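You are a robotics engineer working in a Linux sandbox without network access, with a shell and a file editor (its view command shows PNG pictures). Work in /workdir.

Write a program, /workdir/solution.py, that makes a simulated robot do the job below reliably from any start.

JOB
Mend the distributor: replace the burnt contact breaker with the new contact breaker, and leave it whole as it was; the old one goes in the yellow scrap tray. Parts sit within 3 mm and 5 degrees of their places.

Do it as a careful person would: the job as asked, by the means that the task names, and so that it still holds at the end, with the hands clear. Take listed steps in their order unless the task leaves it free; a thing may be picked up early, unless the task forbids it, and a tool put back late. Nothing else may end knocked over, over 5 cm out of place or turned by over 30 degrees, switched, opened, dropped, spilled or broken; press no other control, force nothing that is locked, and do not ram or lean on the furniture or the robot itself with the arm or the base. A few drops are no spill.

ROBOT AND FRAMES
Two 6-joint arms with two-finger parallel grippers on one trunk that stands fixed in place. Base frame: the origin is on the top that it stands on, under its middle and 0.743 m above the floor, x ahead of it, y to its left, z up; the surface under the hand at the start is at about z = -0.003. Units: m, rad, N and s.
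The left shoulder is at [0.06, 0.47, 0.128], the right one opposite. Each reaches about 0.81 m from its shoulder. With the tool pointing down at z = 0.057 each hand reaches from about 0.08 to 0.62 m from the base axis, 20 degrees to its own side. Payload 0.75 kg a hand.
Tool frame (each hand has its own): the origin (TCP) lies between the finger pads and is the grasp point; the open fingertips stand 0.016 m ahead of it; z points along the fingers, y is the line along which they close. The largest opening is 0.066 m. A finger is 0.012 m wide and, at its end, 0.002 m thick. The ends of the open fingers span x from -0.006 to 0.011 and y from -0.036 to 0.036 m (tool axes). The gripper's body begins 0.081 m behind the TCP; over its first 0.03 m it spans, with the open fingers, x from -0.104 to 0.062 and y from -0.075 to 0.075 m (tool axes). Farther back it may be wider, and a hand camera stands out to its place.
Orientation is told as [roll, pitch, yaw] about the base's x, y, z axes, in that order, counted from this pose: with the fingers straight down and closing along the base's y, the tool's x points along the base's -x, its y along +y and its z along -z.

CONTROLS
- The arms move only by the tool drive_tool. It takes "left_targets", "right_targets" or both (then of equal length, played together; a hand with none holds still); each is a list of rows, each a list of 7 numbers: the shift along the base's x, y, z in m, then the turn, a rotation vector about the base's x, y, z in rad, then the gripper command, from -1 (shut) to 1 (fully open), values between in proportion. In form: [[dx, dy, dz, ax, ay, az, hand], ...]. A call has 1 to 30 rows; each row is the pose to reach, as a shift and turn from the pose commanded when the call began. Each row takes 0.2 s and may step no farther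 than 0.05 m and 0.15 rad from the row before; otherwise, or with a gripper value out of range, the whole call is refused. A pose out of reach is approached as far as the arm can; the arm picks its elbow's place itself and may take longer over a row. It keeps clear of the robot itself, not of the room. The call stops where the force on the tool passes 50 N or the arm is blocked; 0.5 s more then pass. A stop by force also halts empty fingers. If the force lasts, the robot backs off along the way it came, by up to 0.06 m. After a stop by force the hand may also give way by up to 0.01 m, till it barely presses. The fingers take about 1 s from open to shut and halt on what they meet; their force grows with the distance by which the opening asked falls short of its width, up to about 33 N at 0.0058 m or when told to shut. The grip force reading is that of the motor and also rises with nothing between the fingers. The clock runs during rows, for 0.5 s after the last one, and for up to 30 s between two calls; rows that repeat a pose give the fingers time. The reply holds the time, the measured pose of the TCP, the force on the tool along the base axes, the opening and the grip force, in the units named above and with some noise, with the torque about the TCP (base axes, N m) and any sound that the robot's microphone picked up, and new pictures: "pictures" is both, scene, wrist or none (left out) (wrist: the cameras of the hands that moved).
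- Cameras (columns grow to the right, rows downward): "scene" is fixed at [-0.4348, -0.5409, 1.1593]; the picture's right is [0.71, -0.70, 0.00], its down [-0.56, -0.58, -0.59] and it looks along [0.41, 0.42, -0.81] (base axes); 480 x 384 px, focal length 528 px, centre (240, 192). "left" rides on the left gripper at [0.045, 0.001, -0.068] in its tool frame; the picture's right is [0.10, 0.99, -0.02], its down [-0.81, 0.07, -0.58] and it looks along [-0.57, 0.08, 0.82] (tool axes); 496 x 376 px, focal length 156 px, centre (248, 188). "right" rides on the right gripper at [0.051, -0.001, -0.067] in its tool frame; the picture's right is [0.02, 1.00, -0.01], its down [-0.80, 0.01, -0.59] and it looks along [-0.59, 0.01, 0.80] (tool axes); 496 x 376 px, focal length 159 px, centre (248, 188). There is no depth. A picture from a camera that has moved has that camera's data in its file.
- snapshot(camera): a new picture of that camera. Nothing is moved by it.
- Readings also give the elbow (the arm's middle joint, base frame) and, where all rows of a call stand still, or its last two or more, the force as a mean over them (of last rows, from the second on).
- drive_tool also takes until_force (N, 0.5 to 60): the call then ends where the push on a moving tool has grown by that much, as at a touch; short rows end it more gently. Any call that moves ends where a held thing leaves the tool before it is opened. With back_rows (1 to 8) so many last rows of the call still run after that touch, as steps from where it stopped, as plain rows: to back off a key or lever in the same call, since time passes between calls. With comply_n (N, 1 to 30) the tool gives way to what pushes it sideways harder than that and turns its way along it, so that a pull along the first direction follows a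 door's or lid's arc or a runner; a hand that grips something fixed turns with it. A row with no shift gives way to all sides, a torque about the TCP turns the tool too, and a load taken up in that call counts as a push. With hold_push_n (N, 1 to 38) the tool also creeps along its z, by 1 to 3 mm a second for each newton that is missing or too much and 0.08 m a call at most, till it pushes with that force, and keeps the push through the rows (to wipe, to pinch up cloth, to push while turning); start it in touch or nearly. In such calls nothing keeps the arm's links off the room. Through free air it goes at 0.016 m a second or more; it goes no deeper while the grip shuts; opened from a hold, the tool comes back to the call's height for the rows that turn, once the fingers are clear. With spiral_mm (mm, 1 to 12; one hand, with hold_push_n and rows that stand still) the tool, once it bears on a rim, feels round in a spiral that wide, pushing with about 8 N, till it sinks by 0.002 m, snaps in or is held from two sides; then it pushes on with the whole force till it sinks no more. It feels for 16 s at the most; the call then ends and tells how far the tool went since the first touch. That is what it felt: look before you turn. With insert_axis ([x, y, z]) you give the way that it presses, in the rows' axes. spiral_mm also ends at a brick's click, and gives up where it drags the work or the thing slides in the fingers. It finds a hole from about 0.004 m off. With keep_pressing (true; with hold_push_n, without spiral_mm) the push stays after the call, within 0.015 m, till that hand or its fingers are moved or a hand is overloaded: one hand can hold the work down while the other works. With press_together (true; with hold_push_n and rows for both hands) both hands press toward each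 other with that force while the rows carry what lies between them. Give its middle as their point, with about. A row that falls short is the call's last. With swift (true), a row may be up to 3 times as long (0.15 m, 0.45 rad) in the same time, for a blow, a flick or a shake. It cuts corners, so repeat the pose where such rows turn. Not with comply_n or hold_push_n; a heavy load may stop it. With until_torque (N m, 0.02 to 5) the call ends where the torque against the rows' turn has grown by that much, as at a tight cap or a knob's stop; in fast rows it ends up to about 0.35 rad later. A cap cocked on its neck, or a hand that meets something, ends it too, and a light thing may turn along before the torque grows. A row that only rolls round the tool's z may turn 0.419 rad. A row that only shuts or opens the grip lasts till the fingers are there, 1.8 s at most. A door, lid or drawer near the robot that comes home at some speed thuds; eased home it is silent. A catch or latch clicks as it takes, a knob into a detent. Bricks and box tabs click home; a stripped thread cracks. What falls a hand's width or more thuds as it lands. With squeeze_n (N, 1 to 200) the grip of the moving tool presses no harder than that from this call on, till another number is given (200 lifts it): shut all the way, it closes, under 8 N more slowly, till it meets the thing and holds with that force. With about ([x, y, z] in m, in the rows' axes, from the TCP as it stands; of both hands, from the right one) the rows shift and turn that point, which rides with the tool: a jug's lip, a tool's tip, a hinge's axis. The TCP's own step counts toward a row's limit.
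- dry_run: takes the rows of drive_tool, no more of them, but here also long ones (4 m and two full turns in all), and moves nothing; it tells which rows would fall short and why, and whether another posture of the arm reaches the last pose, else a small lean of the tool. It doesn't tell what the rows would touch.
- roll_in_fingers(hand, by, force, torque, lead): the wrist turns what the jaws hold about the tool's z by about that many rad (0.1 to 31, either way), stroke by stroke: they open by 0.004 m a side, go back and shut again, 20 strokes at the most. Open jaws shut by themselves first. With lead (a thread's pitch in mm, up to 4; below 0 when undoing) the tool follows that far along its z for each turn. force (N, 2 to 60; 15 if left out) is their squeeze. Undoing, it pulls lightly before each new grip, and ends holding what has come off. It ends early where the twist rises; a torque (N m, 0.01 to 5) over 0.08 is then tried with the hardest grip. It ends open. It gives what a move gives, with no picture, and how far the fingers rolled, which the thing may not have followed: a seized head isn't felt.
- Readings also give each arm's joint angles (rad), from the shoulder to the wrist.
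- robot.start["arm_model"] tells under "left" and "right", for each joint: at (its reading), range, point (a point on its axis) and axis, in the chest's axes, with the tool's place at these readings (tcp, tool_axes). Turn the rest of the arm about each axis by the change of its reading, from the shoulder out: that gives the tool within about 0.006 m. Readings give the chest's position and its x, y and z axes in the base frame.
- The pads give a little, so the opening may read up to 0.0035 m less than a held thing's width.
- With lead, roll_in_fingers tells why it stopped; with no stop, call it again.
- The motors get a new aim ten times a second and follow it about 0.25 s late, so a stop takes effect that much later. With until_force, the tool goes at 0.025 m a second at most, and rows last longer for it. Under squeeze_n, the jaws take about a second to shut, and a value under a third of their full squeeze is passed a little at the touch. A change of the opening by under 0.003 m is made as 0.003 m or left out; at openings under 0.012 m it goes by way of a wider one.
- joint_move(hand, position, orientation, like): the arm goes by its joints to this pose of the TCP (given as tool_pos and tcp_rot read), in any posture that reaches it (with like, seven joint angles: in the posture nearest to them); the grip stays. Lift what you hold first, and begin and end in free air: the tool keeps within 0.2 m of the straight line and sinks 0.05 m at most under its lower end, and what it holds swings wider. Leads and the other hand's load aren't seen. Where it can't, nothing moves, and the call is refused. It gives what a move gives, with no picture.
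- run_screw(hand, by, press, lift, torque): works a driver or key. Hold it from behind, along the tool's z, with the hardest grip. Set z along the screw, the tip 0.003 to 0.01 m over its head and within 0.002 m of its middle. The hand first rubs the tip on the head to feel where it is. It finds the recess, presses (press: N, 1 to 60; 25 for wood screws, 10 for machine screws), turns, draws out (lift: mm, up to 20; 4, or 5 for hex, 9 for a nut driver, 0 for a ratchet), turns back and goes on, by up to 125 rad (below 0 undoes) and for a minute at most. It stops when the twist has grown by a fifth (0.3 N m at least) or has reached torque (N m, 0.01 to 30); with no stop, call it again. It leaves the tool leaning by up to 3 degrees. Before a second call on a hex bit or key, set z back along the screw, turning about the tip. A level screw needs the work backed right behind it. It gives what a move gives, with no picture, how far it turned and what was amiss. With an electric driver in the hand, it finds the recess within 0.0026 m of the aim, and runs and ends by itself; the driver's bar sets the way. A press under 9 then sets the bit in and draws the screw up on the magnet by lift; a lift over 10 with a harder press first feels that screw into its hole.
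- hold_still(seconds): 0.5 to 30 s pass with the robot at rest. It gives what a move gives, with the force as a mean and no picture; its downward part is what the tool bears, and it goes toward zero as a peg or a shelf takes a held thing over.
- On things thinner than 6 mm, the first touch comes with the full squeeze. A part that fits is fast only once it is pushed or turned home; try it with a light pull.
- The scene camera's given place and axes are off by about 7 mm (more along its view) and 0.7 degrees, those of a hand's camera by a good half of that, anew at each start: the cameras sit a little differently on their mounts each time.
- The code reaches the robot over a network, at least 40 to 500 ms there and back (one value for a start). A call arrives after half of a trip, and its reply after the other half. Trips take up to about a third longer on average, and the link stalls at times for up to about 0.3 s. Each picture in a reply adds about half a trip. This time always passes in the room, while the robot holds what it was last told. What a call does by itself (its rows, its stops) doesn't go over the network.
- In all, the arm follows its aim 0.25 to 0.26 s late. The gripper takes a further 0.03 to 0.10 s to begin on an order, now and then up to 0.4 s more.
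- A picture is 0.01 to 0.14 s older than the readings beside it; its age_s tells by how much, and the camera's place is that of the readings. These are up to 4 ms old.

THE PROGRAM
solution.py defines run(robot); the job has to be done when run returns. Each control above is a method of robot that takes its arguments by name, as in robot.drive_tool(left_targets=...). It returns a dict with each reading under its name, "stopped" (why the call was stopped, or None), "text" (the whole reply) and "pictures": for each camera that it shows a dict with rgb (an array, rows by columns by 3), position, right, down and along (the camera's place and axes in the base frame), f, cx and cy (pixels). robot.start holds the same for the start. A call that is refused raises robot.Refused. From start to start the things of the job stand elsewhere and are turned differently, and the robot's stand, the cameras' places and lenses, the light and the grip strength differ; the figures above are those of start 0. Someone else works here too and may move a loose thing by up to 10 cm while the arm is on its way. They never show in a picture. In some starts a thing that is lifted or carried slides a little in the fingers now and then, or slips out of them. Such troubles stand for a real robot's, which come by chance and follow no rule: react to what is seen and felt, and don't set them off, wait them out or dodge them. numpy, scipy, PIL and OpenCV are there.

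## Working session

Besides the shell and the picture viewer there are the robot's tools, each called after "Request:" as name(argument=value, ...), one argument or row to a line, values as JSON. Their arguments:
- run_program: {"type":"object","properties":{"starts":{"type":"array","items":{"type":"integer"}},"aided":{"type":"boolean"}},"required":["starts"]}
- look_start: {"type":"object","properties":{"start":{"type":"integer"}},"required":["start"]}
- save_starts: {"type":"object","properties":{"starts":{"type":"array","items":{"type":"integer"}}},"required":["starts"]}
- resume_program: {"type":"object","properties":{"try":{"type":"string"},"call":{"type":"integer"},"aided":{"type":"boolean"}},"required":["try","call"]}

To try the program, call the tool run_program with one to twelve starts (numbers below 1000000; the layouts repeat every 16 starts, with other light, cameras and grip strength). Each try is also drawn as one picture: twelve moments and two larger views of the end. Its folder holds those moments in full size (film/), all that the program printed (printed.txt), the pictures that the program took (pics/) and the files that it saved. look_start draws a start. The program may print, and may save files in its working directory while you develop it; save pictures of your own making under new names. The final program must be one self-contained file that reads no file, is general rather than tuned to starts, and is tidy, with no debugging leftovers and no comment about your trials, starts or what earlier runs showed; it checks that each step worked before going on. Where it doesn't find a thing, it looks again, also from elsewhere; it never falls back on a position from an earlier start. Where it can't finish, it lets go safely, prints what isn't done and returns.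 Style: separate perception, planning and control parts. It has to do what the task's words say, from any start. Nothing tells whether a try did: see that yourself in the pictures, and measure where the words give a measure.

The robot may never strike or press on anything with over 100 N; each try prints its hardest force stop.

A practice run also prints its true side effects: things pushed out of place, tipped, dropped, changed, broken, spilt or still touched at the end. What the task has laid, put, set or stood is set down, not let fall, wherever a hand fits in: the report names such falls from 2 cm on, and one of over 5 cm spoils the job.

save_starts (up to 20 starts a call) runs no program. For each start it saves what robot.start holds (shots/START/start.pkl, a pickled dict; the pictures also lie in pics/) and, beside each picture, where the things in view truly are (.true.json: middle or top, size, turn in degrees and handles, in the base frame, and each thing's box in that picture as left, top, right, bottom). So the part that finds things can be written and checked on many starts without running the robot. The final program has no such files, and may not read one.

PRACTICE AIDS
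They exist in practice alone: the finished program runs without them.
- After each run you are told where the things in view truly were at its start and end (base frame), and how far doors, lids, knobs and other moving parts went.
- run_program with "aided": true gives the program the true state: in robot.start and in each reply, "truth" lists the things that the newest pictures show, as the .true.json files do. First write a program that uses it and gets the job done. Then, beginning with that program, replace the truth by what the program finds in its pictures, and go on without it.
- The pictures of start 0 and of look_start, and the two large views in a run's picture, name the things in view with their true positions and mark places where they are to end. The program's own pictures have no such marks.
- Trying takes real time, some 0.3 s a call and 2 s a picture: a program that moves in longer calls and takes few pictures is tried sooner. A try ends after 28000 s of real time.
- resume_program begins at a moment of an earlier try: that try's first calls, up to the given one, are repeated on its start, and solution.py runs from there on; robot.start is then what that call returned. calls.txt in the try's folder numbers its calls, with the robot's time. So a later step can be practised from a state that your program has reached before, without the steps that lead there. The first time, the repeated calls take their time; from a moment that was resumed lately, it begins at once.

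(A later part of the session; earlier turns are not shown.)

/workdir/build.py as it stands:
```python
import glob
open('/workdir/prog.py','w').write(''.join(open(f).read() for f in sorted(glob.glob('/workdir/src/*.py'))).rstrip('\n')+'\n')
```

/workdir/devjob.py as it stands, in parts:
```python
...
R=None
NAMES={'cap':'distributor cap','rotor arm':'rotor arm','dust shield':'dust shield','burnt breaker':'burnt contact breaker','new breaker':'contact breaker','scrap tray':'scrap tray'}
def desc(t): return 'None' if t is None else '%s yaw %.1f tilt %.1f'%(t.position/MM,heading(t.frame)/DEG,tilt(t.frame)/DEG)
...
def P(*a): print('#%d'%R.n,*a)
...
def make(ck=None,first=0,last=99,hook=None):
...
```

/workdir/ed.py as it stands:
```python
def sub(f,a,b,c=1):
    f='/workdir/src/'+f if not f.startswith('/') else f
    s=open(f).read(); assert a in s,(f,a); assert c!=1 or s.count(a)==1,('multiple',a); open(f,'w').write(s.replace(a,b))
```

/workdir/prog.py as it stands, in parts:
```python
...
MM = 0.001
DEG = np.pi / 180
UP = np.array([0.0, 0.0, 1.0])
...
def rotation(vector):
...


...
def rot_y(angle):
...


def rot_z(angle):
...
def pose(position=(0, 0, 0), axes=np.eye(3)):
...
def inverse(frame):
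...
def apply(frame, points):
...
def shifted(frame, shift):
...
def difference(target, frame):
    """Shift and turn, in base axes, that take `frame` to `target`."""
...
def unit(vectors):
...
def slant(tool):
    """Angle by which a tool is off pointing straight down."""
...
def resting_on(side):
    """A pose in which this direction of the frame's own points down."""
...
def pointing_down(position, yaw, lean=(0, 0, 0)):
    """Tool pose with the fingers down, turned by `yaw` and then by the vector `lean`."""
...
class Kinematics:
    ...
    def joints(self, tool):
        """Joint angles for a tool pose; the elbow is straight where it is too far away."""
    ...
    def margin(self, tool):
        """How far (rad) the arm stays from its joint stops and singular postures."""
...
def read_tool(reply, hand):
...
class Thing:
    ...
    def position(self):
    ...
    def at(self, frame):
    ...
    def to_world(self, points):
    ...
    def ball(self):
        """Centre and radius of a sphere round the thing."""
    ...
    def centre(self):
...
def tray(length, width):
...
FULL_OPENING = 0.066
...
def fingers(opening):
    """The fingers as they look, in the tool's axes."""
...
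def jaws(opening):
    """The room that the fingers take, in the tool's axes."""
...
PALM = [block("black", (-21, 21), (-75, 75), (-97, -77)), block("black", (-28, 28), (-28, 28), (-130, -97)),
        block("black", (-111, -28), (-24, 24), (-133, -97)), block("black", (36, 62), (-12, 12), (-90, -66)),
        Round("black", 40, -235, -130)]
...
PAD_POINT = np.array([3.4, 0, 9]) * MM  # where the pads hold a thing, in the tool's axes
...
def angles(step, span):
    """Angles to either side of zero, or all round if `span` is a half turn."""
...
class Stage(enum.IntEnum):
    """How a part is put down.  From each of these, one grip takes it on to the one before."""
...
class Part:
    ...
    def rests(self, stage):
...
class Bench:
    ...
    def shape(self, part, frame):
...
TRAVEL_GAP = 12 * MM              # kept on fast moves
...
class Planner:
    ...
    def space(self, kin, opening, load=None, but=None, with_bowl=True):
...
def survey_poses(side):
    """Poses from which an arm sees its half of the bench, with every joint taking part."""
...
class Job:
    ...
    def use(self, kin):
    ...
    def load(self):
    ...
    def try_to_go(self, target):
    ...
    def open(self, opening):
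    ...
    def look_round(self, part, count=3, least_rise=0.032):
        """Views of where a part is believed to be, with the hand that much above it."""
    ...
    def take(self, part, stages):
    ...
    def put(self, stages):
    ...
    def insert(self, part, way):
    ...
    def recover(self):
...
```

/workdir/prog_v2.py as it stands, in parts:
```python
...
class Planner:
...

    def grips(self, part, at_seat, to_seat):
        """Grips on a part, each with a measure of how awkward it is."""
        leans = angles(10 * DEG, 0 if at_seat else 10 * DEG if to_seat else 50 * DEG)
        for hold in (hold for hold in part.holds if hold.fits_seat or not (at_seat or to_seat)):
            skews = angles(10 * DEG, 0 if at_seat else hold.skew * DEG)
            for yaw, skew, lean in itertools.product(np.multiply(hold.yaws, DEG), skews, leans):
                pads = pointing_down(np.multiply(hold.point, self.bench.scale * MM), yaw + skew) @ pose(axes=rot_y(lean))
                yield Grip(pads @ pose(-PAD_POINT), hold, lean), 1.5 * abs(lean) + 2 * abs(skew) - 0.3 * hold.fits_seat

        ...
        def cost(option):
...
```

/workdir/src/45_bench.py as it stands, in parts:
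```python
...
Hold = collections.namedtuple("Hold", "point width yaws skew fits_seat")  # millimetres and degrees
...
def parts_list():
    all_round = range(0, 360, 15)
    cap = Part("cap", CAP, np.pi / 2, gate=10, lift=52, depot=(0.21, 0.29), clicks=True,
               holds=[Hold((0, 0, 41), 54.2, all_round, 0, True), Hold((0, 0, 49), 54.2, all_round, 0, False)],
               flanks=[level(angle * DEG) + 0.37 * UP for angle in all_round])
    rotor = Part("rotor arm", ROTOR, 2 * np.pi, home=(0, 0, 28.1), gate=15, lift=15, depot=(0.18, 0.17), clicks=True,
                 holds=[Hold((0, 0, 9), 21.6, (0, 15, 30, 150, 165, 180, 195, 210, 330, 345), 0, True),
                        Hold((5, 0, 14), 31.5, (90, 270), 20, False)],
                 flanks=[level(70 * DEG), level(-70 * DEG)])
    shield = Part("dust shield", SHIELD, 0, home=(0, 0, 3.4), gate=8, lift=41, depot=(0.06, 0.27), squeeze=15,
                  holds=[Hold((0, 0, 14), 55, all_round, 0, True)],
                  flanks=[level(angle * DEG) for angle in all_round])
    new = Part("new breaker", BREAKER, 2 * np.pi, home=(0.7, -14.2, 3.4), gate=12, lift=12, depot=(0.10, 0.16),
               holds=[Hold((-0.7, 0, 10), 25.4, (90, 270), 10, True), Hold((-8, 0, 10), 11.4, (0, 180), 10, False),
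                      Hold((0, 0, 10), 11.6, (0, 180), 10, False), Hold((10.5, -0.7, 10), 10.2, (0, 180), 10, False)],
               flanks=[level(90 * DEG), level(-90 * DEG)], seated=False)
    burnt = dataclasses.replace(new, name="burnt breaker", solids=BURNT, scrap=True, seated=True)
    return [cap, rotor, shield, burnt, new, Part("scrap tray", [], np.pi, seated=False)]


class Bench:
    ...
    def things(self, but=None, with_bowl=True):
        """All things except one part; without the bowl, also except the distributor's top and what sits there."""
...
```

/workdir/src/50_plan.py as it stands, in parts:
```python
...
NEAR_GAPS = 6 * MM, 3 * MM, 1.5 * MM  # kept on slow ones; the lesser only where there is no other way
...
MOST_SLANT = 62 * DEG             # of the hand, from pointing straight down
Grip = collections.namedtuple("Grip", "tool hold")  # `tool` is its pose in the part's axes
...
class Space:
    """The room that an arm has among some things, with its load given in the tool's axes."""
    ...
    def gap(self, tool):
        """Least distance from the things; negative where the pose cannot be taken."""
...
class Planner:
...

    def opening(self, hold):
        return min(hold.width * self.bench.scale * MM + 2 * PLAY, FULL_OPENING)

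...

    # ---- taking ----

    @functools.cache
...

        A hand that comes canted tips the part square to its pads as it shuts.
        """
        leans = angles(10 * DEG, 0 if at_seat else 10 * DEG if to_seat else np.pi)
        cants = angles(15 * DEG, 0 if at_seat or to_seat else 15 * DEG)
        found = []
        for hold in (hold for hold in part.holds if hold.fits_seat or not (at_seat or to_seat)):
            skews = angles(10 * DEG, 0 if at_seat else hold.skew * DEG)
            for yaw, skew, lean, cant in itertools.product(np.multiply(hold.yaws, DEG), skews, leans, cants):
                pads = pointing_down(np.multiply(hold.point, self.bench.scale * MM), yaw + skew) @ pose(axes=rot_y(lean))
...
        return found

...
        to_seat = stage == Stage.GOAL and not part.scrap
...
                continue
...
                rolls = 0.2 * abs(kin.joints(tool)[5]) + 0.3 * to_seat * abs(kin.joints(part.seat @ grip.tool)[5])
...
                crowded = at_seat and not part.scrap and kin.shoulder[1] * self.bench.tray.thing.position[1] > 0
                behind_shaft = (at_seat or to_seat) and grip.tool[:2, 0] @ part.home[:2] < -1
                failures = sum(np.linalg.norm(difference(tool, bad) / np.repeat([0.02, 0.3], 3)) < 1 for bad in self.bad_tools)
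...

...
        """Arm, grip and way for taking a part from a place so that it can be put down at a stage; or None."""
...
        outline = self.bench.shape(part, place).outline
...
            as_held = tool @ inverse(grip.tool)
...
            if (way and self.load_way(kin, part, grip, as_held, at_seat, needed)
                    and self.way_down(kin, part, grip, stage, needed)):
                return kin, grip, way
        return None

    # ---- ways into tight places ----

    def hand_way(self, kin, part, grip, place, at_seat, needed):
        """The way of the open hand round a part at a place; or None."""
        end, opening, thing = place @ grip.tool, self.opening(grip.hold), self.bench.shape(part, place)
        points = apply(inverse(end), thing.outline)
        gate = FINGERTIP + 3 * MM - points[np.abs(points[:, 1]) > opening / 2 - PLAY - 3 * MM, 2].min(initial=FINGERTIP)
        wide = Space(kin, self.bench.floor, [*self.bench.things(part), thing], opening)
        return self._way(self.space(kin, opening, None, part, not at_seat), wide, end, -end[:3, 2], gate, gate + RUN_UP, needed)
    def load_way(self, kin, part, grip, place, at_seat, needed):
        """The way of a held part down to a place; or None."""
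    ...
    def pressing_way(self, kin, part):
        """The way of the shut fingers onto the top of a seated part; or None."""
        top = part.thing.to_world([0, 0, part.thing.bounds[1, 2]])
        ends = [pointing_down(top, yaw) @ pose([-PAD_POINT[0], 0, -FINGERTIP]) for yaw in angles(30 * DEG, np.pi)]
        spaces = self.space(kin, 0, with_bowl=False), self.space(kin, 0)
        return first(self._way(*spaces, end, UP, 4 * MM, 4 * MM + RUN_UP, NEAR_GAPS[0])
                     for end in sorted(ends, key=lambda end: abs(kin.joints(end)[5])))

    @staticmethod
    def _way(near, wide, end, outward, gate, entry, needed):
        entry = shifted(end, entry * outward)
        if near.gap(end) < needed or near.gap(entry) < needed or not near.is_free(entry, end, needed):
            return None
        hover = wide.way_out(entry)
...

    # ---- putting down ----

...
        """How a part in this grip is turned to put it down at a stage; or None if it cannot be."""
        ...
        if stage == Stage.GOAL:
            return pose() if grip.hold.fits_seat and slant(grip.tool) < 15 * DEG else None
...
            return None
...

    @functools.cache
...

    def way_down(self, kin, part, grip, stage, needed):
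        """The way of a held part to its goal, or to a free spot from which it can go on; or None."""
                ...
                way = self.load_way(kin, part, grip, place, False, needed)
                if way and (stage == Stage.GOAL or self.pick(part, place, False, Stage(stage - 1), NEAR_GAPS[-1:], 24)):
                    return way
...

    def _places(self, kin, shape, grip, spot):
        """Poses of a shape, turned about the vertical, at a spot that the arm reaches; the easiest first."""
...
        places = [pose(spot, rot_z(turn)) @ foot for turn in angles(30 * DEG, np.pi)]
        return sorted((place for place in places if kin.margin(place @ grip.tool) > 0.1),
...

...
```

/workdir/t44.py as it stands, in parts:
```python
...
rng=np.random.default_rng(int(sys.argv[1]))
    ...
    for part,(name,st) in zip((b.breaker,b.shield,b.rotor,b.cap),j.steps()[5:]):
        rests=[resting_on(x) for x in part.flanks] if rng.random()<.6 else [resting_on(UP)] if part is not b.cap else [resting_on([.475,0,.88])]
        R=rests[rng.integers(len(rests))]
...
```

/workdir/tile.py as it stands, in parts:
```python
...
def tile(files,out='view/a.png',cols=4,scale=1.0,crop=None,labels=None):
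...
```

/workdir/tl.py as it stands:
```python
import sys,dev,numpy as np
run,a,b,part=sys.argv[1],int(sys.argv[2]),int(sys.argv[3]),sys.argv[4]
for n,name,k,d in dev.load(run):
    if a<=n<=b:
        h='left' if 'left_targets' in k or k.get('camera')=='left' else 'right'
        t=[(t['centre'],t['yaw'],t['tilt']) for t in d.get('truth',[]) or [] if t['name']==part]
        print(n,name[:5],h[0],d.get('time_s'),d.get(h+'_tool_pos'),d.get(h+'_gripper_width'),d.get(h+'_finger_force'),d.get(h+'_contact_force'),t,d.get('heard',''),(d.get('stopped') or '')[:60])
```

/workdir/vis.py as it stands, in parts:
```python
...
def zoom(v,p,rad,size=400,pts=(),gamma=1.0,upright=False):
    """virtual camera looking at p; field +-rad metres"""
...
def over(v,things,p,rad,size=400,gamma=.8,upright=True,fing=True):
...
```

```bash
cd /workdir && python - <<'E'
from ed import sub
f='50_plan.py'
s=open('src/'+f).read()
a=s.index('    def grips(self'); b=s.index('    # ---- ways into tight')
new='''    @functools.cache
    def approaches(self, part, at_seat, to_seat):
        """All grips on a part, each with the pose, in the part's axes, in which the tool comes, and its awkwardness.

        A hand that comes canted tips the part square to its pads as it shuts.
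        """
        leans = angles(10 * DEG, 0 if at_seat else 10 * DEG if to_seat else np.pi)
        cants = angles(15 * DEG, 0 if at_seat or to_seat else 15 * DEG)
        found = []
        for hold in (hold for hold in part.holds if hold.fits_seat or not (at_seat or to_seat)):
            skews = angles(10 * DEG, 0 if at_seat else hold.skew * DEG)
            for yaw, skew, lean, cant in itertools.product(np.multiply(hold.yaws, DEG), skews, leans, cants):
                pads = pointing_down(np.multiply(hold.point, self.bench.scale * MM), yaw + skew) @ pose(axes=rot_y(lean))
                found.append((Grip(pads @ pose(-PAD_POINT), hold), pads @ pose(axes=rotation([cant, 0, 0])) @ pose(-PAD_POINT),
                              2 * abs(skew) + 3 * abs(cant) - 0.3 * hold.fits_seat))
        return found

    def options(self, part, place, at_seat, stage):
        """Arms, grips and tool poses for taking a part from a place towards a stage, each with its cost."""
        to_seat = stage == Stage.GOAL and not part.scrap
        ground = self.bench.shape(part, place).outline[:, 2].min()
        for grip, approach, awkward in self.approaches(part, at_seat, to_seat):
            if -place[2, :3] @ approach[:3, 2] < np.cos(MOST_SLANT):
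                continue
            too_deep = max(ground + 0.5 * MM - self.fingertips(place @ approach, grip), 0)
            tool, grip = shifted(place @ approach, too_deep * UP), Grip(shifted(grip.tool, too_deep * place[2, :3]), grip.hold)
            attitude = self.attitude(part, grip, stage) if too_deep < 4.5 * MM else None
            for kin in (kin for kin in self.kinematics if attitude is not None and kin.margin(tool) > 0.05):
                rolls = 0.2 * abs(kin.joints(tool)[5]) + 0.3 * to_seat * abs(kin.joints(part.seat @ grip.tool)[5])
                slants = 1.5 * slant(tool) + 2 * abs(tool[2, 1]) + 3 * max(slant(tool), slant(attitude @ grip.tool), 40 * DEG)
                crowded = at_seat and not part.scrap and kin.shoulder[1] * self.bench.tray.thing.position[1] > 0
                behind_shaft = (at_seat or to_seat) and grip.tool[:2, 0] @ part.home[:2] < -1
                failures = sum(np.linalg.norm(difference(tool, bad) / np.repeat([0.02, 0.3], 3)) < 1 for bad in self.bad_tools)
                yield kin, grip, tool, (awkward + rolls + slants + crowded + behind_shaft + 200 * too_deep
                                        + 3 * np.linalg.norm(place[:3, 3] - kin.shoulder) + 0.5 * failures ** 2)

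    def pick(self, part, place, at_seat, stage, gaps=NEAR_GAPS, tries=400):
        """Arm, grip and way for taking a part from a place so that it can be put down at a stage; or None."""
        options = sorted(self.options(part, place, at_seat, stage), key=lambda option: option[-1])[:tries]
        outline = self.bench.shape(part, place).outline
        for needed, (kin, grip, tool, _) in itertools.product(gaps, options):
            as_held = tool @ inverse(grip.tool)
            fits = jaws(round(self.opening(grip.hold), 3)).gap(apply(inverse(tool), outline)) > MM
            way = fits and self.hand_way(kin, part, grip, as_held, at_seat, needed)
            if (way and self.load_way(kin, part, grip, as_held, at_seat, needed)
                    and self.way_down(kin, part, grip, stage, needed)):
                return kin, grip, way
        return None

'''
s=s[:a]+new+s[b:]
open('src/'+f,'w').write(s)
sub(f,'''    # ---- taking ----
''','''    def fingertips(self, tool, grip):
        """Height of the lowest point of the open fingers."""
        return (jaws(round(self.opening(grip.hold), 3)).outline @ tool[2, :3]).min() + tool[2, 3]

    # ---- taking ----
''')
sub(f,'''    @staticmethod
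    def attitude(part, grip, stage):''','''    def attitude(self, part, grip, stage):''')
sub(f,'''        level_ones = [rest for rest in part.rests(stage) if abs((rest @ grip.tool)[2, 1]) < 0.4]
        best = min(level_ones, key=lambda rest: slant(rest @ grip.tool), default=None)
        return best if level_ones and slant(best @ grip.tool) < MOST_SLANT else None
''','''        sides = unit(np.array({Stage.STANDING: [-UP], Stage.LYING: part.flanks, Stage.OVERTURNED: [UP]}[stage]))
        downs = sides @ grip.tool[:3, :3]  # in the tool's axes
        best = np.argmax(downs[:, 2] - np.abs(downs[:, 1]))
        if downs[best, 2] < np.cos(MOST_SLANT) or abs(downs[best, 1]) > 0.4:
            return None
        palm, own = (np.max(outline @ sides[best]) for outline in (apply(grip.tool, Space.PALM.outline), self.outline(part)))
        return resting_on(sides[best]) if palm < own - NEAR_GAPS[-1] else None

    @functools.cache
    def outline(self, part):
        return self.bench.shape(part, pose()).outline
''')
sub(f,"self.pick(part, place, False, Stage(stage - 1))","self.pick(part, place, False, Stage(stage - 1), NEAR_GAPS[-1:], 24)")
sub(f,'''        tips = apply(shape.frame @ grip.tool, jaws(round(self.opening(grip.hold), 3)).outline)
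        foot = shifted(shape.frame, -np.r_[shape.centre[:2], min(shape.outline[:, 2].min(), tips[:, 2].min())])
''','''        lowest = min(shape.outline[:, 2].min(), self.fingertips(shape.frame @ grip.tool, grip))
        foot = shifted(shape.frame, -np.r_[shape.centre[:2], lowest])
''')
s=open('t44.py').read().replace("rests=part.rests(Stage.LYING) if rng.random()<.6 else part.rests(Stage.OVERTURNED)","rests=[resting_on(x) for x in part.flanks] if rng.random()<.6 else [resting_on(UP)]")
open('t44.py','w').write(s)
E
python build.py; (timeout 500 python t44.py 1 32 33 34 35 > a.txt 2>&1 & timeout 500 python t44.py 2 39 40 41 42 > b.txt 2>&1; wait); cat a.txt b.txt | sed -E 's/ r-?[0-9]+ h[0-9]+//g; s/\.[0-9]+//g; s/ +/ /g' | cut -c1-200
```

```text
32 [118 -35 1] yaw -133 tilt 90 gap 37 14s new[l w25 l10]>2(62,187 l10) new[l w25 l40]>1(58,181 l50) new[l w25 l10]>0(99,64 l10) 
32 [ 99 -132 23] yaw 71 tilt 90 gap 18 5s dus[r w55 l50]>1(28,-262 l40) dus[r w55 l0]>0(110,68 l0) 
32 [165 -59 6] yaw 104 tilt 90 gap 45 10s rot[l w32 l0]>2(65,186 l0) rot[l w32 l40]>1(60,183 l50) rot[l w22 l0]>0(108,61 l0) 
32 [ 60 -119 66] yaw -151 tilt 151 gap 29 1s FAILED no hand gets at the cap
33 [ 25 111 1] yaw 41 tilt 90 gap 45 9s new[l w25 l0]>2(101,159 l0) new[l w25 l40]>1(93,156 l50) new[l w25 l0]>0(142,26 l0) 
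33 [ 101 -168 18] yaw 77 tilt 180 gap 22 8s dus[r w55 l40]>2(62,-269 l50) dus[r w55 l48]>1(57,-267 l50) dus[r w55 l0]>0(155,29 l0) 
33 [130 -69 16] yaw 156 tilt 180 gap 26 12s rot[r w32 l40]>2(187,-129 l50) rot[r w32 l38]>1(183,-128 l51) rot[r w22 l0]>0(155,29 l0) 
33 [150 193 46] yaw -150 tilt 110 gap 38 9s cap[l w54 l20]>2(169,273 l20) cap[l w54 l50]>1(176,270 l60) cap[l w54 l0]>0(155,22 l0) 
 !! views 2
34 [ 42 -159 11] yaw 163 tilt 180 gap 45 20s new[r w25 l0]>3(60,-157 l0) new[l w25 l40]>2(41,186 l51) new[l w25 l49]>1(35,184 l41) new[l w25 l0]>0(125,80 l0) 
34 [ 1 122 17] yaw 108 tilt 180 gap 37 12s dus[l w55 l40]>2(47,279 l50) dus[l w55 l50]>1(40,278 l51) dus[l w55 l0]>0(139,78 l0) 
34 [ 62 -92 15] yaw 76 tilt 180 gap 45 14s rot[r w32 l40]>2(57,-159 l51) rot[r w32 l38]>1(185,-74 l51) rot[r w22 l10]>0(137,83 l10) 
34 [ 5 136 70] yaw -171 tilt 151 gap 45 1s FAILED no hand gets at the cap
35 [139 205 15] yaw -42 tilt 180 gap 7 20s new[l w10 l15]>3(79,154 l0) new[l w25 l40]>2(15,145 l50) new[l w25 l40]>1(72,145 l50) new[l w25 l0]>0(110,-26 l0) 
35 [ 43 298 27] yaw -82 tilt 90 gap 15 10s dus[l w55 l0]>2(19,245 l0) dus[l w55 l50]>1(22,241 l51) dus[l w55 l0]>0(122,-29 l0) 
35 [ 56 181 9] yaw 9 tilt 90 gap 45 12s rot[l w32 l0]>2(139,171 l0) rot[l w32 l30]>2(128,169 l29) rot[l w32 l40]>1(135,170 l50) rot[l w22 l0]>0(122,-29 l0) 
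35 [126 285 46] yaw -44 tilt 110 gap 14 4s cap[l w54 l58]>1(121,266 l60) cap[l w54 l0]>0(122,-29 l0) 
39 [170 -40 2] yaw 100 tilt 90 gap 23 11s new[r w25 l0]>2(95,-207 l0) new[r w25 l39]>1(91,-210 l51) new[r w25 l0]>0(85,57 l0) 
39 [ 44 242 26] yaw -177 tilt 90 gap 45 9s dus[l w55 l42]>1(57,266 l51) dus[l w55 l0]>0(97,53 l0) 
39 [130 231 17] yaw -4 tilt 180 gap 5 23s rot[l w22 l20]>3(102,199 l20) rot[l w32 l40]>2(101,200 l53) rot[l w32 l48]>1(94,203 l41) rot[l w22 l0]>0(98,53 l0) 
39 [135 214 71] yaw 19 tilt 151 gap 37 1s FAILED no hand gets at the cap
40 [ 22 -180 9] yaw 101 tilt 180 gap 45 9s new[r w25 l40]>2(50,-163 l50) new[r w25 l40]>1(47,-160 l50) new[r w25 l0]>0(117,79 l0) 
40 [183 -7 21] yaw 120 tilt 90 gap 5 14s dus[l w55 l10]>2(61,269 l10) dus[l w55 l48]>1(56,268 l50) dus[l w55 l0]>0(129,75 l0) 
40 [168 3 3] yaw -11 tilt 90 gap 6 18s rot[r w32 l11]>2(199,-58 l11) rot[r w32 l30]>1(176,-290 l60) rot[r w22 l10]>0(130,80 l10) 
40 [ 49 144 40] yaw 37 tilt 110 gap 11 16s cap[l w54 l36]>2(164,267 l20) cap[l w54 l50]>1(175,271 l60) cap[l w54 l0]>0(130,75 l0) 
41 [ 182 -144 3] yaw 113 tilt 90 gap 24 9s new[r w25 l0]>2(103,-230 l0) new[r w25 l40]>1(92,-235 l50) new[r w25 l0]>0(102,75 l0) 
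41 [ 98 -40 19] yaw -160 tilt 180 gap 10 22s dus[r w55 l10]>3(57,-268 l10) dus[r w55 l40]>2(55,-268 l50) dus[r w55 l50]>1(54,-267 l51) dus[r w55 l0]>0(113,78 l0) 
41 [ 115 -196 8] yaw -30 tilt 90 gap 8 5s rot[r w32 l40]>1(155,-240 l50) rot[r w22 l0]>0(114,78 l0) 
41 [ 62 254 45] yaw -106 tilt 110 gap 22 2s FAILED no hand gets at the cap
42 [123 185 2] yaw -64 tilt 90 gap 24 12s new[l w25 l0]>2(105,168 l0) new[l w25 l39]>1(91,165 l51) new[l w25 l0]>0(99,26 l0) 
42 [100 134 24] yaw 92 tilt 90 gap 27 10s dus[l w55 l10]>2(60,271 l10) dus[l w55 l42]>1(56,266 l50) dus[l w55 l0]>0(110,23 l0) 
42 [ 135 -156 16] yaw -77 tilt 180 gap 13 11s rot[r w22 l0]>3(161,-128 l0) rot[r w32 l40]>2(86,-122 l53) rot[r w32 l48]>1(163,-113 l41) rot[r w22 l0]>0(108,29 l0) 
42 [ 89 287 68] yaw 62 tilt 151 gap 11 1s FAILED no hand gets at the cap
```

```bash
cd /workdir && python - <<'E'
from ed import sub
sub('45_bench.py',"Hold((0, 0, 49), 54.2","Hold((0, 0, 54), 54.2")
E
python build.py; cat > drops.py <<'E'
"""dev only: deliberate tumbling"""
import devjob,pickle
from devjob import *
def truth_of(job,part):
    for cam in('scene','left','right'):
        r=devjob.R.snapshot(camera=cam)
        for t in r.get('truth') or []:
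            if t['name']==NAMES[part.name]: return t
def follow(job,part,thing):
    t=truth_of(job,part); P('TRUTH',part.name,t,desc(thing))
    if t:
        d=(np.array(t['centre'])+job.gauge-thing.centre)*[1,1,0]
        if np.linalg.norm(d)>.006: thing=thing.at(shifted(thing.frame,d))
    part.thing=thing; return t
def overview(job):
    views=[]
    for arm in sorted(job.arms,key=lambda a:a is not job.arm):
        job.use(arm.kin); space=job.planner.space(arm.kin,FULL_OPENING)
        for tool in survey_poses(arm.side):
            tool=arm.kin.tool(arm.kin.joints(tool)+arm.kin.offsets)
            if tool[2,3]>.18 and space.gap(tool)>=TRAVEL_GAP and job.try_to_go(tool): job.open(FULL_OPENING); views.append(arm.look())
    return views
def hook(job,i):
    b=job.bench
    if i==1: job.gauge=(b.cap.thing.centre-devjob.R.truth['distributor cap']['centre'])*[1,1,0]; job.then=[p.thing for p in b.parts]
    if i<4: return
    out=[]; inspect=job.inspect
    def look(part,tag):
        t=follow(job,part,part.thing); out.append((part.name,tag,part.thing,b.things(part),job.look_round(part,4,.04),t))
    def move(part,stage):
        for k in range(3):
            old=part.thing
            try:
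                if not job.held: job.take(part,[stage])
                job.put([stage]); return True
            except Setback as e:
                P('setback',e); job.recover()
                if not job.held: follow(job,part,old)
            except StepFailed as e: P('failed',e); return False
    for part in(b.burnt,b.breaker,b.rotor,b.shield,b.cap):
        job.inspect=inspect
        if part is b.burnt: move(part,Stage.STANDING)
        if not job.planner.pick(part,part.thing.frame,False,Stage.LYING):
            pk=job.planner.pick; job.planner.pick=lambda p,pl,s,st,*a:pk(p,pl,s,Stage.LYING if st==0 else st,*a) if st!=1 or not a else True
            move(part,Stage.STANDING); del job.planner.pick
        if not move(part,Stage.LYING): continue
        look(part,'lying')
    V=overview(job); del job.inspect
    for a in job.arms: a.robot=None
    pickle.dump((job,V,out),open('drop.pkl','wb'))
    raise SystemError('done')
E
cat > solution.py <<'E'
import sys; sys.path.insert(0,'/workdir')
import devjob,drops
run=devjob.make(hook=drops.hook)
E
```

```text
(no output)
```

Request:
run_program(
  starts=[11,13],
  aided=true,
)

```text
start 11: the program ran to its end; ended at 1326 s after 758 calls; force stops 0; side effects: none; picture: runs/026_start11/film.png
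truly, at the start (base frame, m): contact breaker middle [0.086, -0.093, -0.001], turned 46.0 degrees; distributor cap middle [0.121, 0.077, 0.124], turned -88.0 degrees; yellow scrap tray top [0.162, -0.193, -0.006], turned -92.0 degrees; distributor leaflet middle [0.326, -0.011, 0.129], turned -83.0 degrees; scrap tray middle [0.162, -0.193, 0.003], turned -92.0 degrees; mainshaft leaflet middle [0.557, 0.091, 0.129], turned 92.0 degrees
truly, at the end (base frame, m): contact breaker middle [0.059, -0.158, -0.003], turned 61.0 degrees; dust shield middle [0.032, 0.274, 0.019], turned 126.0 degrees; rotor arm middle [0.016, 0.118, 0.0], turned 89.0 degrees; distributor cap middle [0.192, 0.287, 0.025], turned 148.0 degrees; burnt contact breaker middle [0.128, -0.035, -0.001], turned 180.0 degrees; yellow scrap tray top [0.162, -0.193, -0.006], turned -92.0 degrees; scrap tray middle [0.162, -0.193, 0.003], turned -92.0 degrees; distributor leaflet middle [0.326, -0.011, 0.129], turned -83.0 degrees
Traceback (most recent call last):
  File "/workdir/dev.py", line 19, in run
    try: res=fn(Rec(robot))
             ~~^^^^^^^^^^^^
  File "/workdir/devjob.py", line 100, in run
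    prog.run(robot)
    ~~~~~~~~^^^^^^^
  File "/workdir/prog.py", line 1986, in run
    steps[0][1]()
    ~~~~~~~~~~~^^
  File "/workdir/devjob.py", line 93, in f
    if hook: hook(s,i)
             ~~~~^^^^^
  File "/workdir/drops.py", line 51, in hook
    raise SystemError('done')
SystemError: done
 real 989 s

start 13: the program ran to its end; ended at 1661 s after 783 calls; force stops 0; side effects: none; picture: runs/026_start13/film.png
truly, at the start (base frame, m): contact breaker middle [0.076, -0.092, 0.001], turned -20.0 degrees; distributor cap middle [0.143, 0.07, 0.122], turned -95.0 degrees; yellow scrap tray top [0.087, -0.174, -0.004], turned 10.0 degrees; distributor leaflet middle [0.369, 0.166, 0.119], turned -93.0 degrees; scrap tray middle [0.087, -0.174, 0.004], turned 10.0 degrees; mainshaft leaflet middle [0.578, 0.032, 0.119], turned 85.0 degrees
truly, at the end (base frame, m): contact breaker middle [0.071, -0.095, 0.001], turned 48.0 degrees; dust shield middle [0.023, 0.218, 0.02], turned 120.0 degrees; rotor arm middle [0.113, 0.199, 0.002], turned 123.0 degrees; distributor cap middle [0.208, 0.285, 0.024], turned -121.0 degrees; burnt contact breaker middle [0.023, 0.111, 0.001], turned -150.0 degrees; yellow scrap tray top [0.087, -0.174, -0.004], turned 10.0 degrees; scrap tray middle [0.087, -0.174, 0.004], turned 10.0 degrees; distributor leaflet middle [0.369, 0.166, 0.119], turned -93.0 degrees
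Traceback (most recent call last):
  File "/workdir/dev.py", line 19, in run
    try: res=fn(Rec(robot))
             ~~^^^^^^^^^^^^
  File "/workdir/devjob.py", line 100, in run
    prog.run(robot)
    ~~~~~~~~^^^^^^^
  File "/workdir/prog.py", line 1986, in run
    steps[0][1]()
    ~~~~~~~~~~~^^
  File "/workdir/devjob.py", line 93, in f
    if hook: hook(s,i)
             ~~~~^^^^^
  File "/workdir/drops.py", line 51, in hook
    raise SystemError('done')
SystemError: done
 real 1393 s
```

```bash
cd /workdir; for s in 11 13; do grep -E "TRUTH|!!!!|setback|failed|drive_tool: [^h]|grip 0.0" runs/026_start$s/out.txt | sed -E "s/'name': '[a-z ]*', //; s/'size': [^]]*\], //" | cut -c1-200; done
```

```text
#98    grip 0.0 -> 55.9 {'squeeze_n': 200}
#170    grip 0.0 -> 22.1 {'squeeze_n': 200}
#241    grip 0.0 -> 56.7 {'squeeze_n': 15}
#318    grip 0.0 -> 26.3 {'squeeze_n': 200}
#367 setback it has been moved
#368 TRUTH burnt breaker {'centre': [0.128, -0.035, -0.001], 'yaw': 180.0, 'tilt': 0, 'foot_top_z': [-0.009, 0.008]} [134.28 -35.00  -7.57] yaw 180.0 tilt 0.0
#383 setback it has been moved
#384 TRUTH burnt breaker {'centre': [0.128, -0.035, -0.001], 'yaw': 180.0, 'tilt': 0, 'foot_top_z': [-0.009, 0.008]} [134.28 -35.00  -7.57] yaw 180.0 tilt 0.0
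#400 setback it has been moved
#401 TRUTH burnt breaker {'centre': [0.128, -0.035, -0.001], 'yaw': 180.0, 'tilt': 0, 'foot_top_z': [-0.009, 0.008]} [134.28 -35.00  -7.57] yaw 180.0 tilt 0.0
#443    grip 0.0 -> 26.5 {'squeeze_n': 200}
#474 TRUTH new breaker {'centre': [0.059, -0.158, -0.003], 'yaw': 61.0, 'tilt': 90, 'foot_top_z': [-0.009, 0.003]} [  72.69 -163.60   -0.79] yaw 124.7 tilt 90.0
#518    grip 0.0 -> 33.0 {'squeeze_n': 200}
#547 TRUTH rotor arm {'centre': [0.016, 0.118, 0.0], 'yaw': 89.0, 'tilt': 90, 'foot_top_z': [-0.017, 0.017]} [ 35.30 114.41   8.71] yaw 180.0 tilt 90.0
#590    grip 0.0 -> 57.5 {'squeeze_n': 15}
#618 TRUTH dust shield {'centre': [0.032, 0.274, 0.019], 'yaw': 126.0, 'tilt': 90, 'foot_top_z': [-0.015, 0.053]} [ 53.59 275.60  21.33] yaw 30.0 tilt 90.0
#661    grip 0.0 -> 56.2 {'squeeze_n': 200}
#691 TRUTH cap {'centre': [0.192, 0.287, 0.025], 'yaw': 148.0, 'tilt': 106, 'foot_top_z': [-0.039, 0.089]} [222.81 313.65  41.92] yaw 17.7 tilt 110.3
#97    grip 0.0 -> 55.1 {'squeeze_n': 200}
#169    grip 0.0 -> 21.8 {'squeeze_n': 200}
#235    grip 0.0 -> 55.4 {'squeeze_n': 15}
#316    grip 0.0 -> 25.8 {'squeeze_n': 200}
#365 setback it has been moved
#366 TRUTH burnt breaker {'centre': [0.023, 0.111, 0.001], 'yaw': -150.0, 'tilt': 0, 'foot_top_z': [-0.008, 0.009]} [ 19.39 109.65  -6.24] yaw -150.0 tilt 0.0
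#380 setback it has been moved
#381 TRUTH burnt breaker {'centre': [0.023, 0.111, 0.001], 'yaw': -150.0, 'tilt': 0, 'foot_top_z': [-0.008, 0.009]} [ 19.39 109.65  -6.24] yaw -150.0 tilt 0.0
#395 setback it has been moved
#396 TRUTH burnt breaker {'centre': [0.023, 0.111, 0.001], 'yaw': -150.0, 'tilt': 0, 'foot_top_z': [-0.008, 0.009]} [ 19.39 109.65  -6.24] yaw -150.0 tilt 0.0
#435    grip 0.0 -> 10.5 {'squeeze_n': 200}
#444 setback the fingers did not close on it
#445 TRUTH new breaker {'centre': [0.071, -0.095, 0.001], 'yaw': 48.0, 'tilt': 0, 'foot_top_z': [-0.008, 0.009]} [ 73.09 -91.37  -6.69] yaw -15.4 tilt 0.0
#459 failed no hand gets at the new breaker
#497    grip 0.0 -> 31.6 {'squeeze_n': 200}
#536 TRUTH rotor arm {'centre': [0.113, 0.199, 0.002], 'yaw': 123.0, 'tilt': 90, 'foot_top_z': [-0.015, 0.018]} [121.45 200.31   7.00] yaw -150.0 tilt 90.0
#577    grip 0.0 -> 56.1 {'squeeze_n': 15}
#600 setback it did not come to rest where it should
#630 TRUTH dust shield {'centre': [0.023, 0.218, 0.02], 'yaw': 120.0, 'tilt': 90, 'foot_top_z': [-0.013, 0.054]} [ 27.73 225.48  22.02] yaw 30.0 tilt 90.0
#684    grip 0.0 -> 55.4 {'squeeze_n': 200}
#715 TRUTH cap {'centre': [0.208, 0.285, 0.024], 'yaw': -121.0, 'tilt': 109, 'foot_top_z': [-0.032, 0.081]} [201.78 322.30  40.21] yaw 84.7 tilt 110.3
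```

```bash
cd /workdir && cat > t45.py <<'E'
from vis import *
ims=[]
for s in(11,):
    job,V,out=pickle.load(open('runs/026_start%d/drop.pkl'%s,'rb'))
    for name,tag,th,others,views,t in out:
        print(name,len(views))
        for v in views[:4]: ims.append(zoom(v,th.centre,1.3*th.ball[1],240,gamma=.8,upright=True))
        ims.append(over(views[0],[th],th.centre,1.3*th.ball[1],240))
tile(ims,'view/a.png',5)
E
python t45.py
```

```text
new breaker 4
rotor arm 4
dust shield 4
cap 4
```

View /workdir/view/a.png

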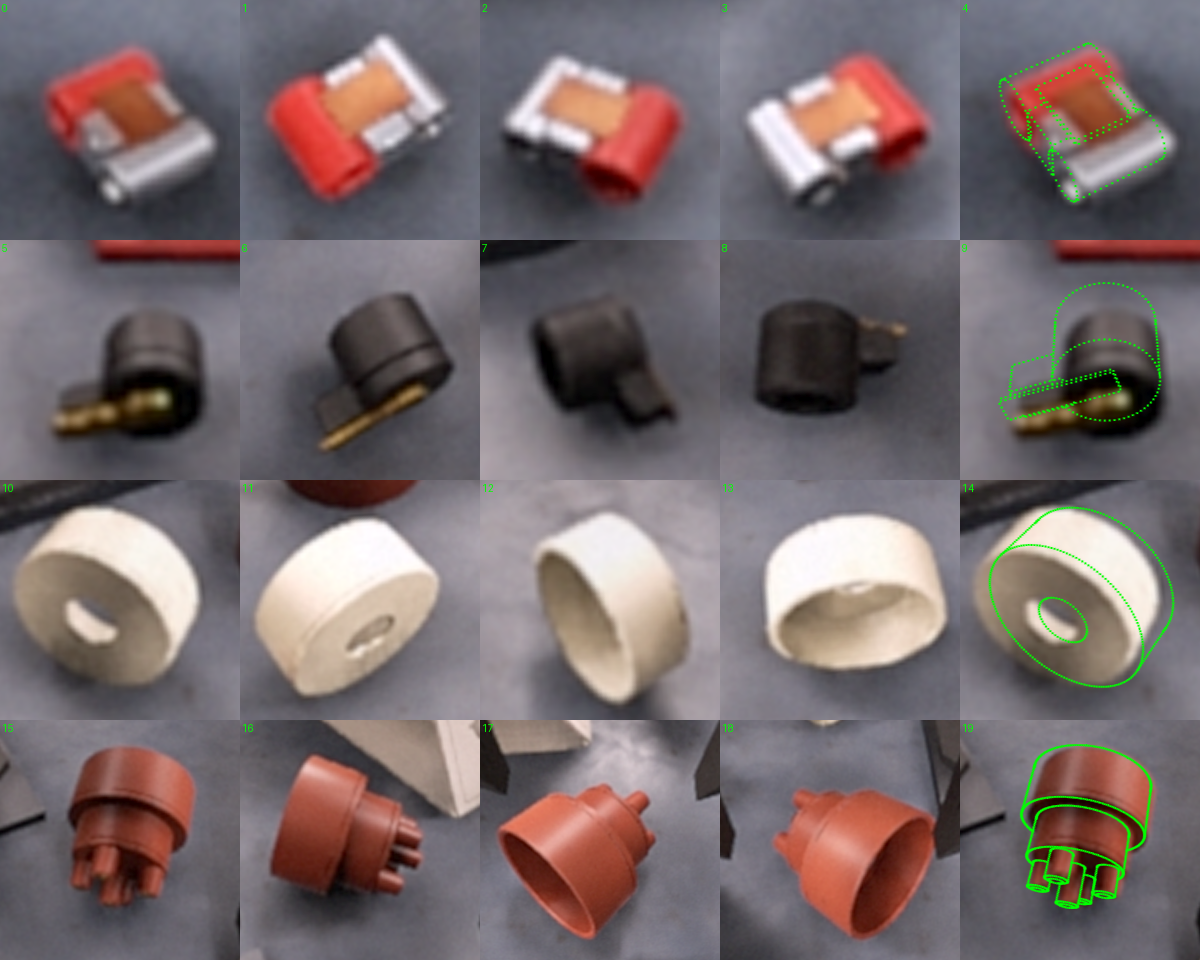

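```bash
cd /workdir && ./lg 026_start11 345 367 f | grep -v travel | cut -c1-200;  ./lg 026_start13 345 365 f | grep -E "settle|has_moved" | cut -c1-200; ./lg 026_start13 396 446 f | grep -v travel| cut -c1-220; cat runs/01[89]_*/out.txt | grep -B1 has_moved | grep -v "^--" | paste - - | sed -E 's/.*score ([-0-9.]+).*has_moved ([a-z]+).* (True|False).*/\2 \3 \1/' | grep -v "^#" | sort | awk '{k=$1" "$2; a[k]=a[k]" "$3} END{for(k in a) print k":"a[k]}'
```

```text
#353    creep l -> True dir [-0.00  0.00  1.00] miss [ 0.02 -0.13  0.09] [ 0.17 -0.11  0.09] 24.0/1 22.8/3 20.8/3 15.5/3 11.4/4 9.3/5 3.8/3 2.2/4 1.5/4 -0.1/4
#353   choose_grip burnt breaker R w 25.4 [137.34 -43.19   9.98] yaw -80 lean 42 cpu 0.5
#362      settle 3 views [134.25 -35.50  -8.42] yaw 179.2 tilt 0.0 score 1.96 cpu 0.6
#362   measure burnt breaker True [134.25 -35.50  -8.42] yaw 179.2 tilt 0.0 TRUE [128.00 -35.00  -9.00] yaw 180.0 tilt 0
#362   choose_grip burnt breaker R w 25.4 [137.21 -43.73   9.13] yaw -81 lean 42 cpu 0.5
#363    grip 34.7 -> 35.1 {}
#367      settle 1 views [138.42 -43.76  -8.42] yaw 169.7 tilt 0.0 score 1.69 cpu 0.2
#367   has_moved burnt breaker True TRUE [128.00 -35.00  -9.00] yaw 180.0 tilt 0
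#367 setback it has been moved
Traceback (most recent call last):
  File "/workdir/dev.py", line 19, in run
    try: res=fn(Rec(robot))
             ~~^^^^^^^^^^^^
  File "/workdir/devjob.py", line 100, in run
    prog.run(robot)
    ~~~~~~~~^^^^^^^
  File "/workdir/prog.py", line 1986, in run
    steps[0][1]()
    ~~~~~~~~~~~^^
  File "/workdir/devjob.py", line 93, in f
    if hook: hook(s,i)
             ~~~~^^^^^
  File "/workdir/drops.py", line 51, in hook
    raise SystemError('done')
SystemError: done

#362      settle 3 views [ 18.14 111.05  -7.65] yaw -149.2 tilt 0.0 score 2.11 cpu 0.6
#365      settle 1 views [ 10.77 114.98  -7.65] yaw -150.1 tilt 0.0 score 1.78 cpu 0.2
#365   has_moved burnt breaker True TRUE [ 23.00 111.00  -8.00] yaw -150.0 tilt 0
#396 TRUTH burnt breaker {'name': 'burnt contact breaker', 'centre': [0.023, 0.111, 0.001], 'size': [0.027, 0.012, 0.017], 'yaw': -150.0, 'tilt': 0, 'foot_top_z': [-0.008, 0.009]} [ 19.39 109.65  -6.24] yaw -150.0 tilt 0
#396   choose_grip new breaker L w 25.4 [ 76.42 -88.13  13.41] yaw -127 lean 52 cpu 0.8
#401    grip 66.0 -> 66.0 {}
#407      settle 3 views [ 72.93 -92.00  -6.93] yaw -19.8 tilt 0.0 score 2.12 cpu 0.6
#407   measure new breaker True [ 72.93 -92.00  -6.93] yaw -19.8 tilt 0.0 TRUE [ 76.00 -92.00  -8.00] yaw -20.0 tilt 0
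#407   choose_grip new breaker R w 25.4 [ 76.50 -89.03  13.16] yaw -131 lean 52 cpu 0.6
#410    grip 34.1 -> 34.0 {}
#413      settle 1 views [ 73.13 -89.83  -6.93] yaw -20.5 tilt 0.0 score 2.12 cpu 0.1
#413   has_moved new breaker False TRUE [ 76.00 -92.00  -8.00] yaw -20.0 tilt 0
#417    creep r -> True dir [ 0.01  0.07 -1.00] miss [-1.00  0.53 -0.98] [0.07 0.10 0.17] 5.3/2 2.8/2 1.1/3 -1.0/3
#419    creep r -> True dir [-0.55 -0.60 -0.58] miss [ 2.78 -0.09 -2.27] [-0.95  0.21 -0.27] 3.6/4 0.2/5
#422    creep r -> True dir [-0.76 -0.56 -0.33] miss [ 1.74 -0.78 -1.88] [-0.80  0.03 -0.37] 2.6/6 0.3/7
#426    creep r -> True dir [-0.90 -0.41 -0.14] miss [ 0.19  0.37 -0.10] [0.27 0.00 0.01] 3.4/5 1.8/6 0.3/3
#427      settle 1 views [ 73.42 -89.45  -6.93] yaw -20.0 tilt 0.0 score 2.00 cpu 0.1
#427   has_moved new breaker False TRUE [ 76.00 -92.00  -8.00] yaw -20.0 tilt 0
#434    creep r -> True dir [-0.60 -0.53 -0.61] miss [-0.14 -0.04  1.02] [ 0.30 -0.02  0.17] 13.9/4 11.8/5 9.1/5 8.6/3 4.8/5 1.4/4 0.5/4
#435    grip 0.0 -> 10.5 {'squeeze_n': 200}
#436    grip 34.1 -> 34.3 {}
#444    creep r -> True dir [0.63 0.52 0.58] miss [ 0.34  0.33 -0.39] [-0.26 -0.01  0.21] 19.2/3 12.6/4 9.9/5 7.2/5 5.4/6 3.4/4 1.7/5 -0.2/5
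#444 setback the fingers did not close on it
#445 TRUTH new breaker {'name': 'contact breaker', 'centre': [0.071, -0.095, 0.001], 'size': [0.027, 0.012, 0.017], 'yaw': 48.0, 'tilt': 0, 'foot_top_z': [-0.008, 0.009]} [ 73.09 -91.37  -6.69] yaw -15.4 tilt 0.0
#445   choose_grip new breaker L w 25.4 [ 76.42 -88.13  13.41] yaw -127 lean 52 cpu 0.8
Traceback (most recent call last):
  File "/workdir/dev.py", line 19, in run
    try: res=fn(Rec(robot))
             ~~^^^^^^^^^^^^
  File "/workdir/devjob.py", line 100, in run
    prog.run(robot)
    ~~~~~~~~^^^^^^^
  File "/workdir/prog.py", line 1986, in run
    steps[0][1]()
    ~~~~~~~~~~~^^
  File "/workdir/devjob.py", line 93, in f
    if hook: hook(s,i)
             ~~~~^^^^^
  File "/workdir/drops.py", line 51, in hook
    raise SystemError('done')
SystemError: done

dust False: 2.65 2.76 2.77 2.81 2.87 2.94 2.94 2.98 2.98 3.02 3.05 3.05 3.07 3.08 3.19 3.20 3.20 3.22 3.42 3.44 3.47 3.55 3.56 3.58 3.59 3.62 3.62 3.65 3.70 3.78
cap False: 2.13 2.18 2.23 2.23 2.24 2.27 2.28 2.28 2.30 2.30 2.32 2.34 2.35 2.36 2.40 2.45 2.46 2.46 2.48 2.49 2.50 2.51 2.51 2.56 2.63 2.63 2.64 2.67 2.69 2.72
rotor False: 2.02 2.15 2.25 2.31 2.35 2.35 2.38 2.41 2.46 2.48 2.50 2.56 2.57 2.60 2.61 2.64 2.68 2.74 2.77 2.78 2.78 2.78 2.82 2.84 2.85 2.85 2.86 2.90
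burnt False: 1.87 1.88 1.92 2.02 2.04 2.04 2.08 2.08 2.11 2.13 2.14 2.16 2.20 2.20 2.24 2.25 2.32 2.38
scrap False: 2.24 2.29 2.29 2.35 2.38 2.40 2.41 2.44 2.45 2.52 2.56 2.60 2.63 2.66 2.82 2.84
new False: 2.03 2.04 2.08 2.15 2.15 2.17 2.19 2.19 2.21 2.21 2.22 2.25 2.27 2.27 2.29 2.29 2.29 2.29 2.30 2.32 2.33 2.33 2.34 2.36 2.38 2.39 2.46 2.47 2.49 2.52 2.60 2.61
```

```bash
cd /workdir && sed -i 's/    if m and not a<=int(m.group(1))<=b: continue/    if not m or not a<=int(m.group(1))<=b: continue/' lg && python tl.py 026_start13 430 437 'contact breaker' | cut -c1-170; cat > t46.py <<'E'
from rp import *
j=job('026_start13',4); V=views('026_start13',j); L={n:d for n,_,_,d in dev.load('026_start13')}
th=j.bench.shape(j.bench.breaker,pose(np.array([72.93,-92,-6.93])*MM,rot_z(-19.8*DEG))); k=j.arms[1].kin
for n in(434,435):
    T=k.tool(k.joints(read_tool(L[n],'right'))+k.offsets); print(k.joints(T),apply(inverse(T),th.to_world([[-8,0,10],[7.6,0,10]]))/MM, (apply(T,jaws(.034).outline)[:,2].min()-j.bench.floor)/MM)
tile([over(V[n],[th],th.centre,.035,400) for n in(413,427)],'view/a.png',2)
E
python t46.py
```

```text
430 drive r 1014.9 [0.0845, -0.0873, 0.0119] 0.034 0.1 [3.1, 9.8, -2.8] [([0.076, -0.092, 0.001], -20.0, 0)]  
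431 drive r 1016.1 [0.0837, -0.0873, 0.0117] 0.034 0.1 [1.4, 7.5, -3.1] [([0.076, -0.092, 0.001], -20.0, 0)]  
432 drive r 1017.4 [0.0813, -0.0892, 0.0095] 0.034 0.0 [2.5, 9.3, -2.9] [([0.076, -0.092, 0.001], -20.0, 0)]  
433 drive r 1018.7 [0.0805, -0.0915, 0.0067] 0.034 0.0 [2.7, 8.0, -2.4] [([0.076, -0.092, 0.001], -20.0, 0)]  
434 drive r 1019.9 [0.08, -0.0917, 0.0059] 0.034 0.0 [3.0, 7.6, -2.4] [([0.076, -0.092, 0.001], -20.0, 0)]  
435 drive r 1021.8 [0.0795, -0.0915, 0.0062] 0.0105 19.6 [0.8, 2.5, -0.2] [([0.072, -0.096, 0.001], 48.0, 8)]  
436 drive r 1023.7 [0.0795, -0.0915, 0.0062] 0.0343 0.0 [1.3, 4.1, -3.6] [([0.071, -0.095, 0.001], 48.0, 0)]  
437 drive r 1024.9 [0.0833, -0.0861, 0.0126] 0.0343 0.0 [-0.8, -2.6, -2.0] [([0.071, -0.095, 0.001], 48.0, 0)]  
[ 1.30  0.96  1.19  0.46  1.77 -2.87] [[ 4.64 -6.35 13.43]
 [ 6.38  8.36  7.30]] 0.7486142541109838
[ 1.30  0.96  1.19  0.46  1.78 -2.87] [[ 4.95 -5.78 13.46]
 [ 6.67  8.92  7.30]] 1.061666010582992
```

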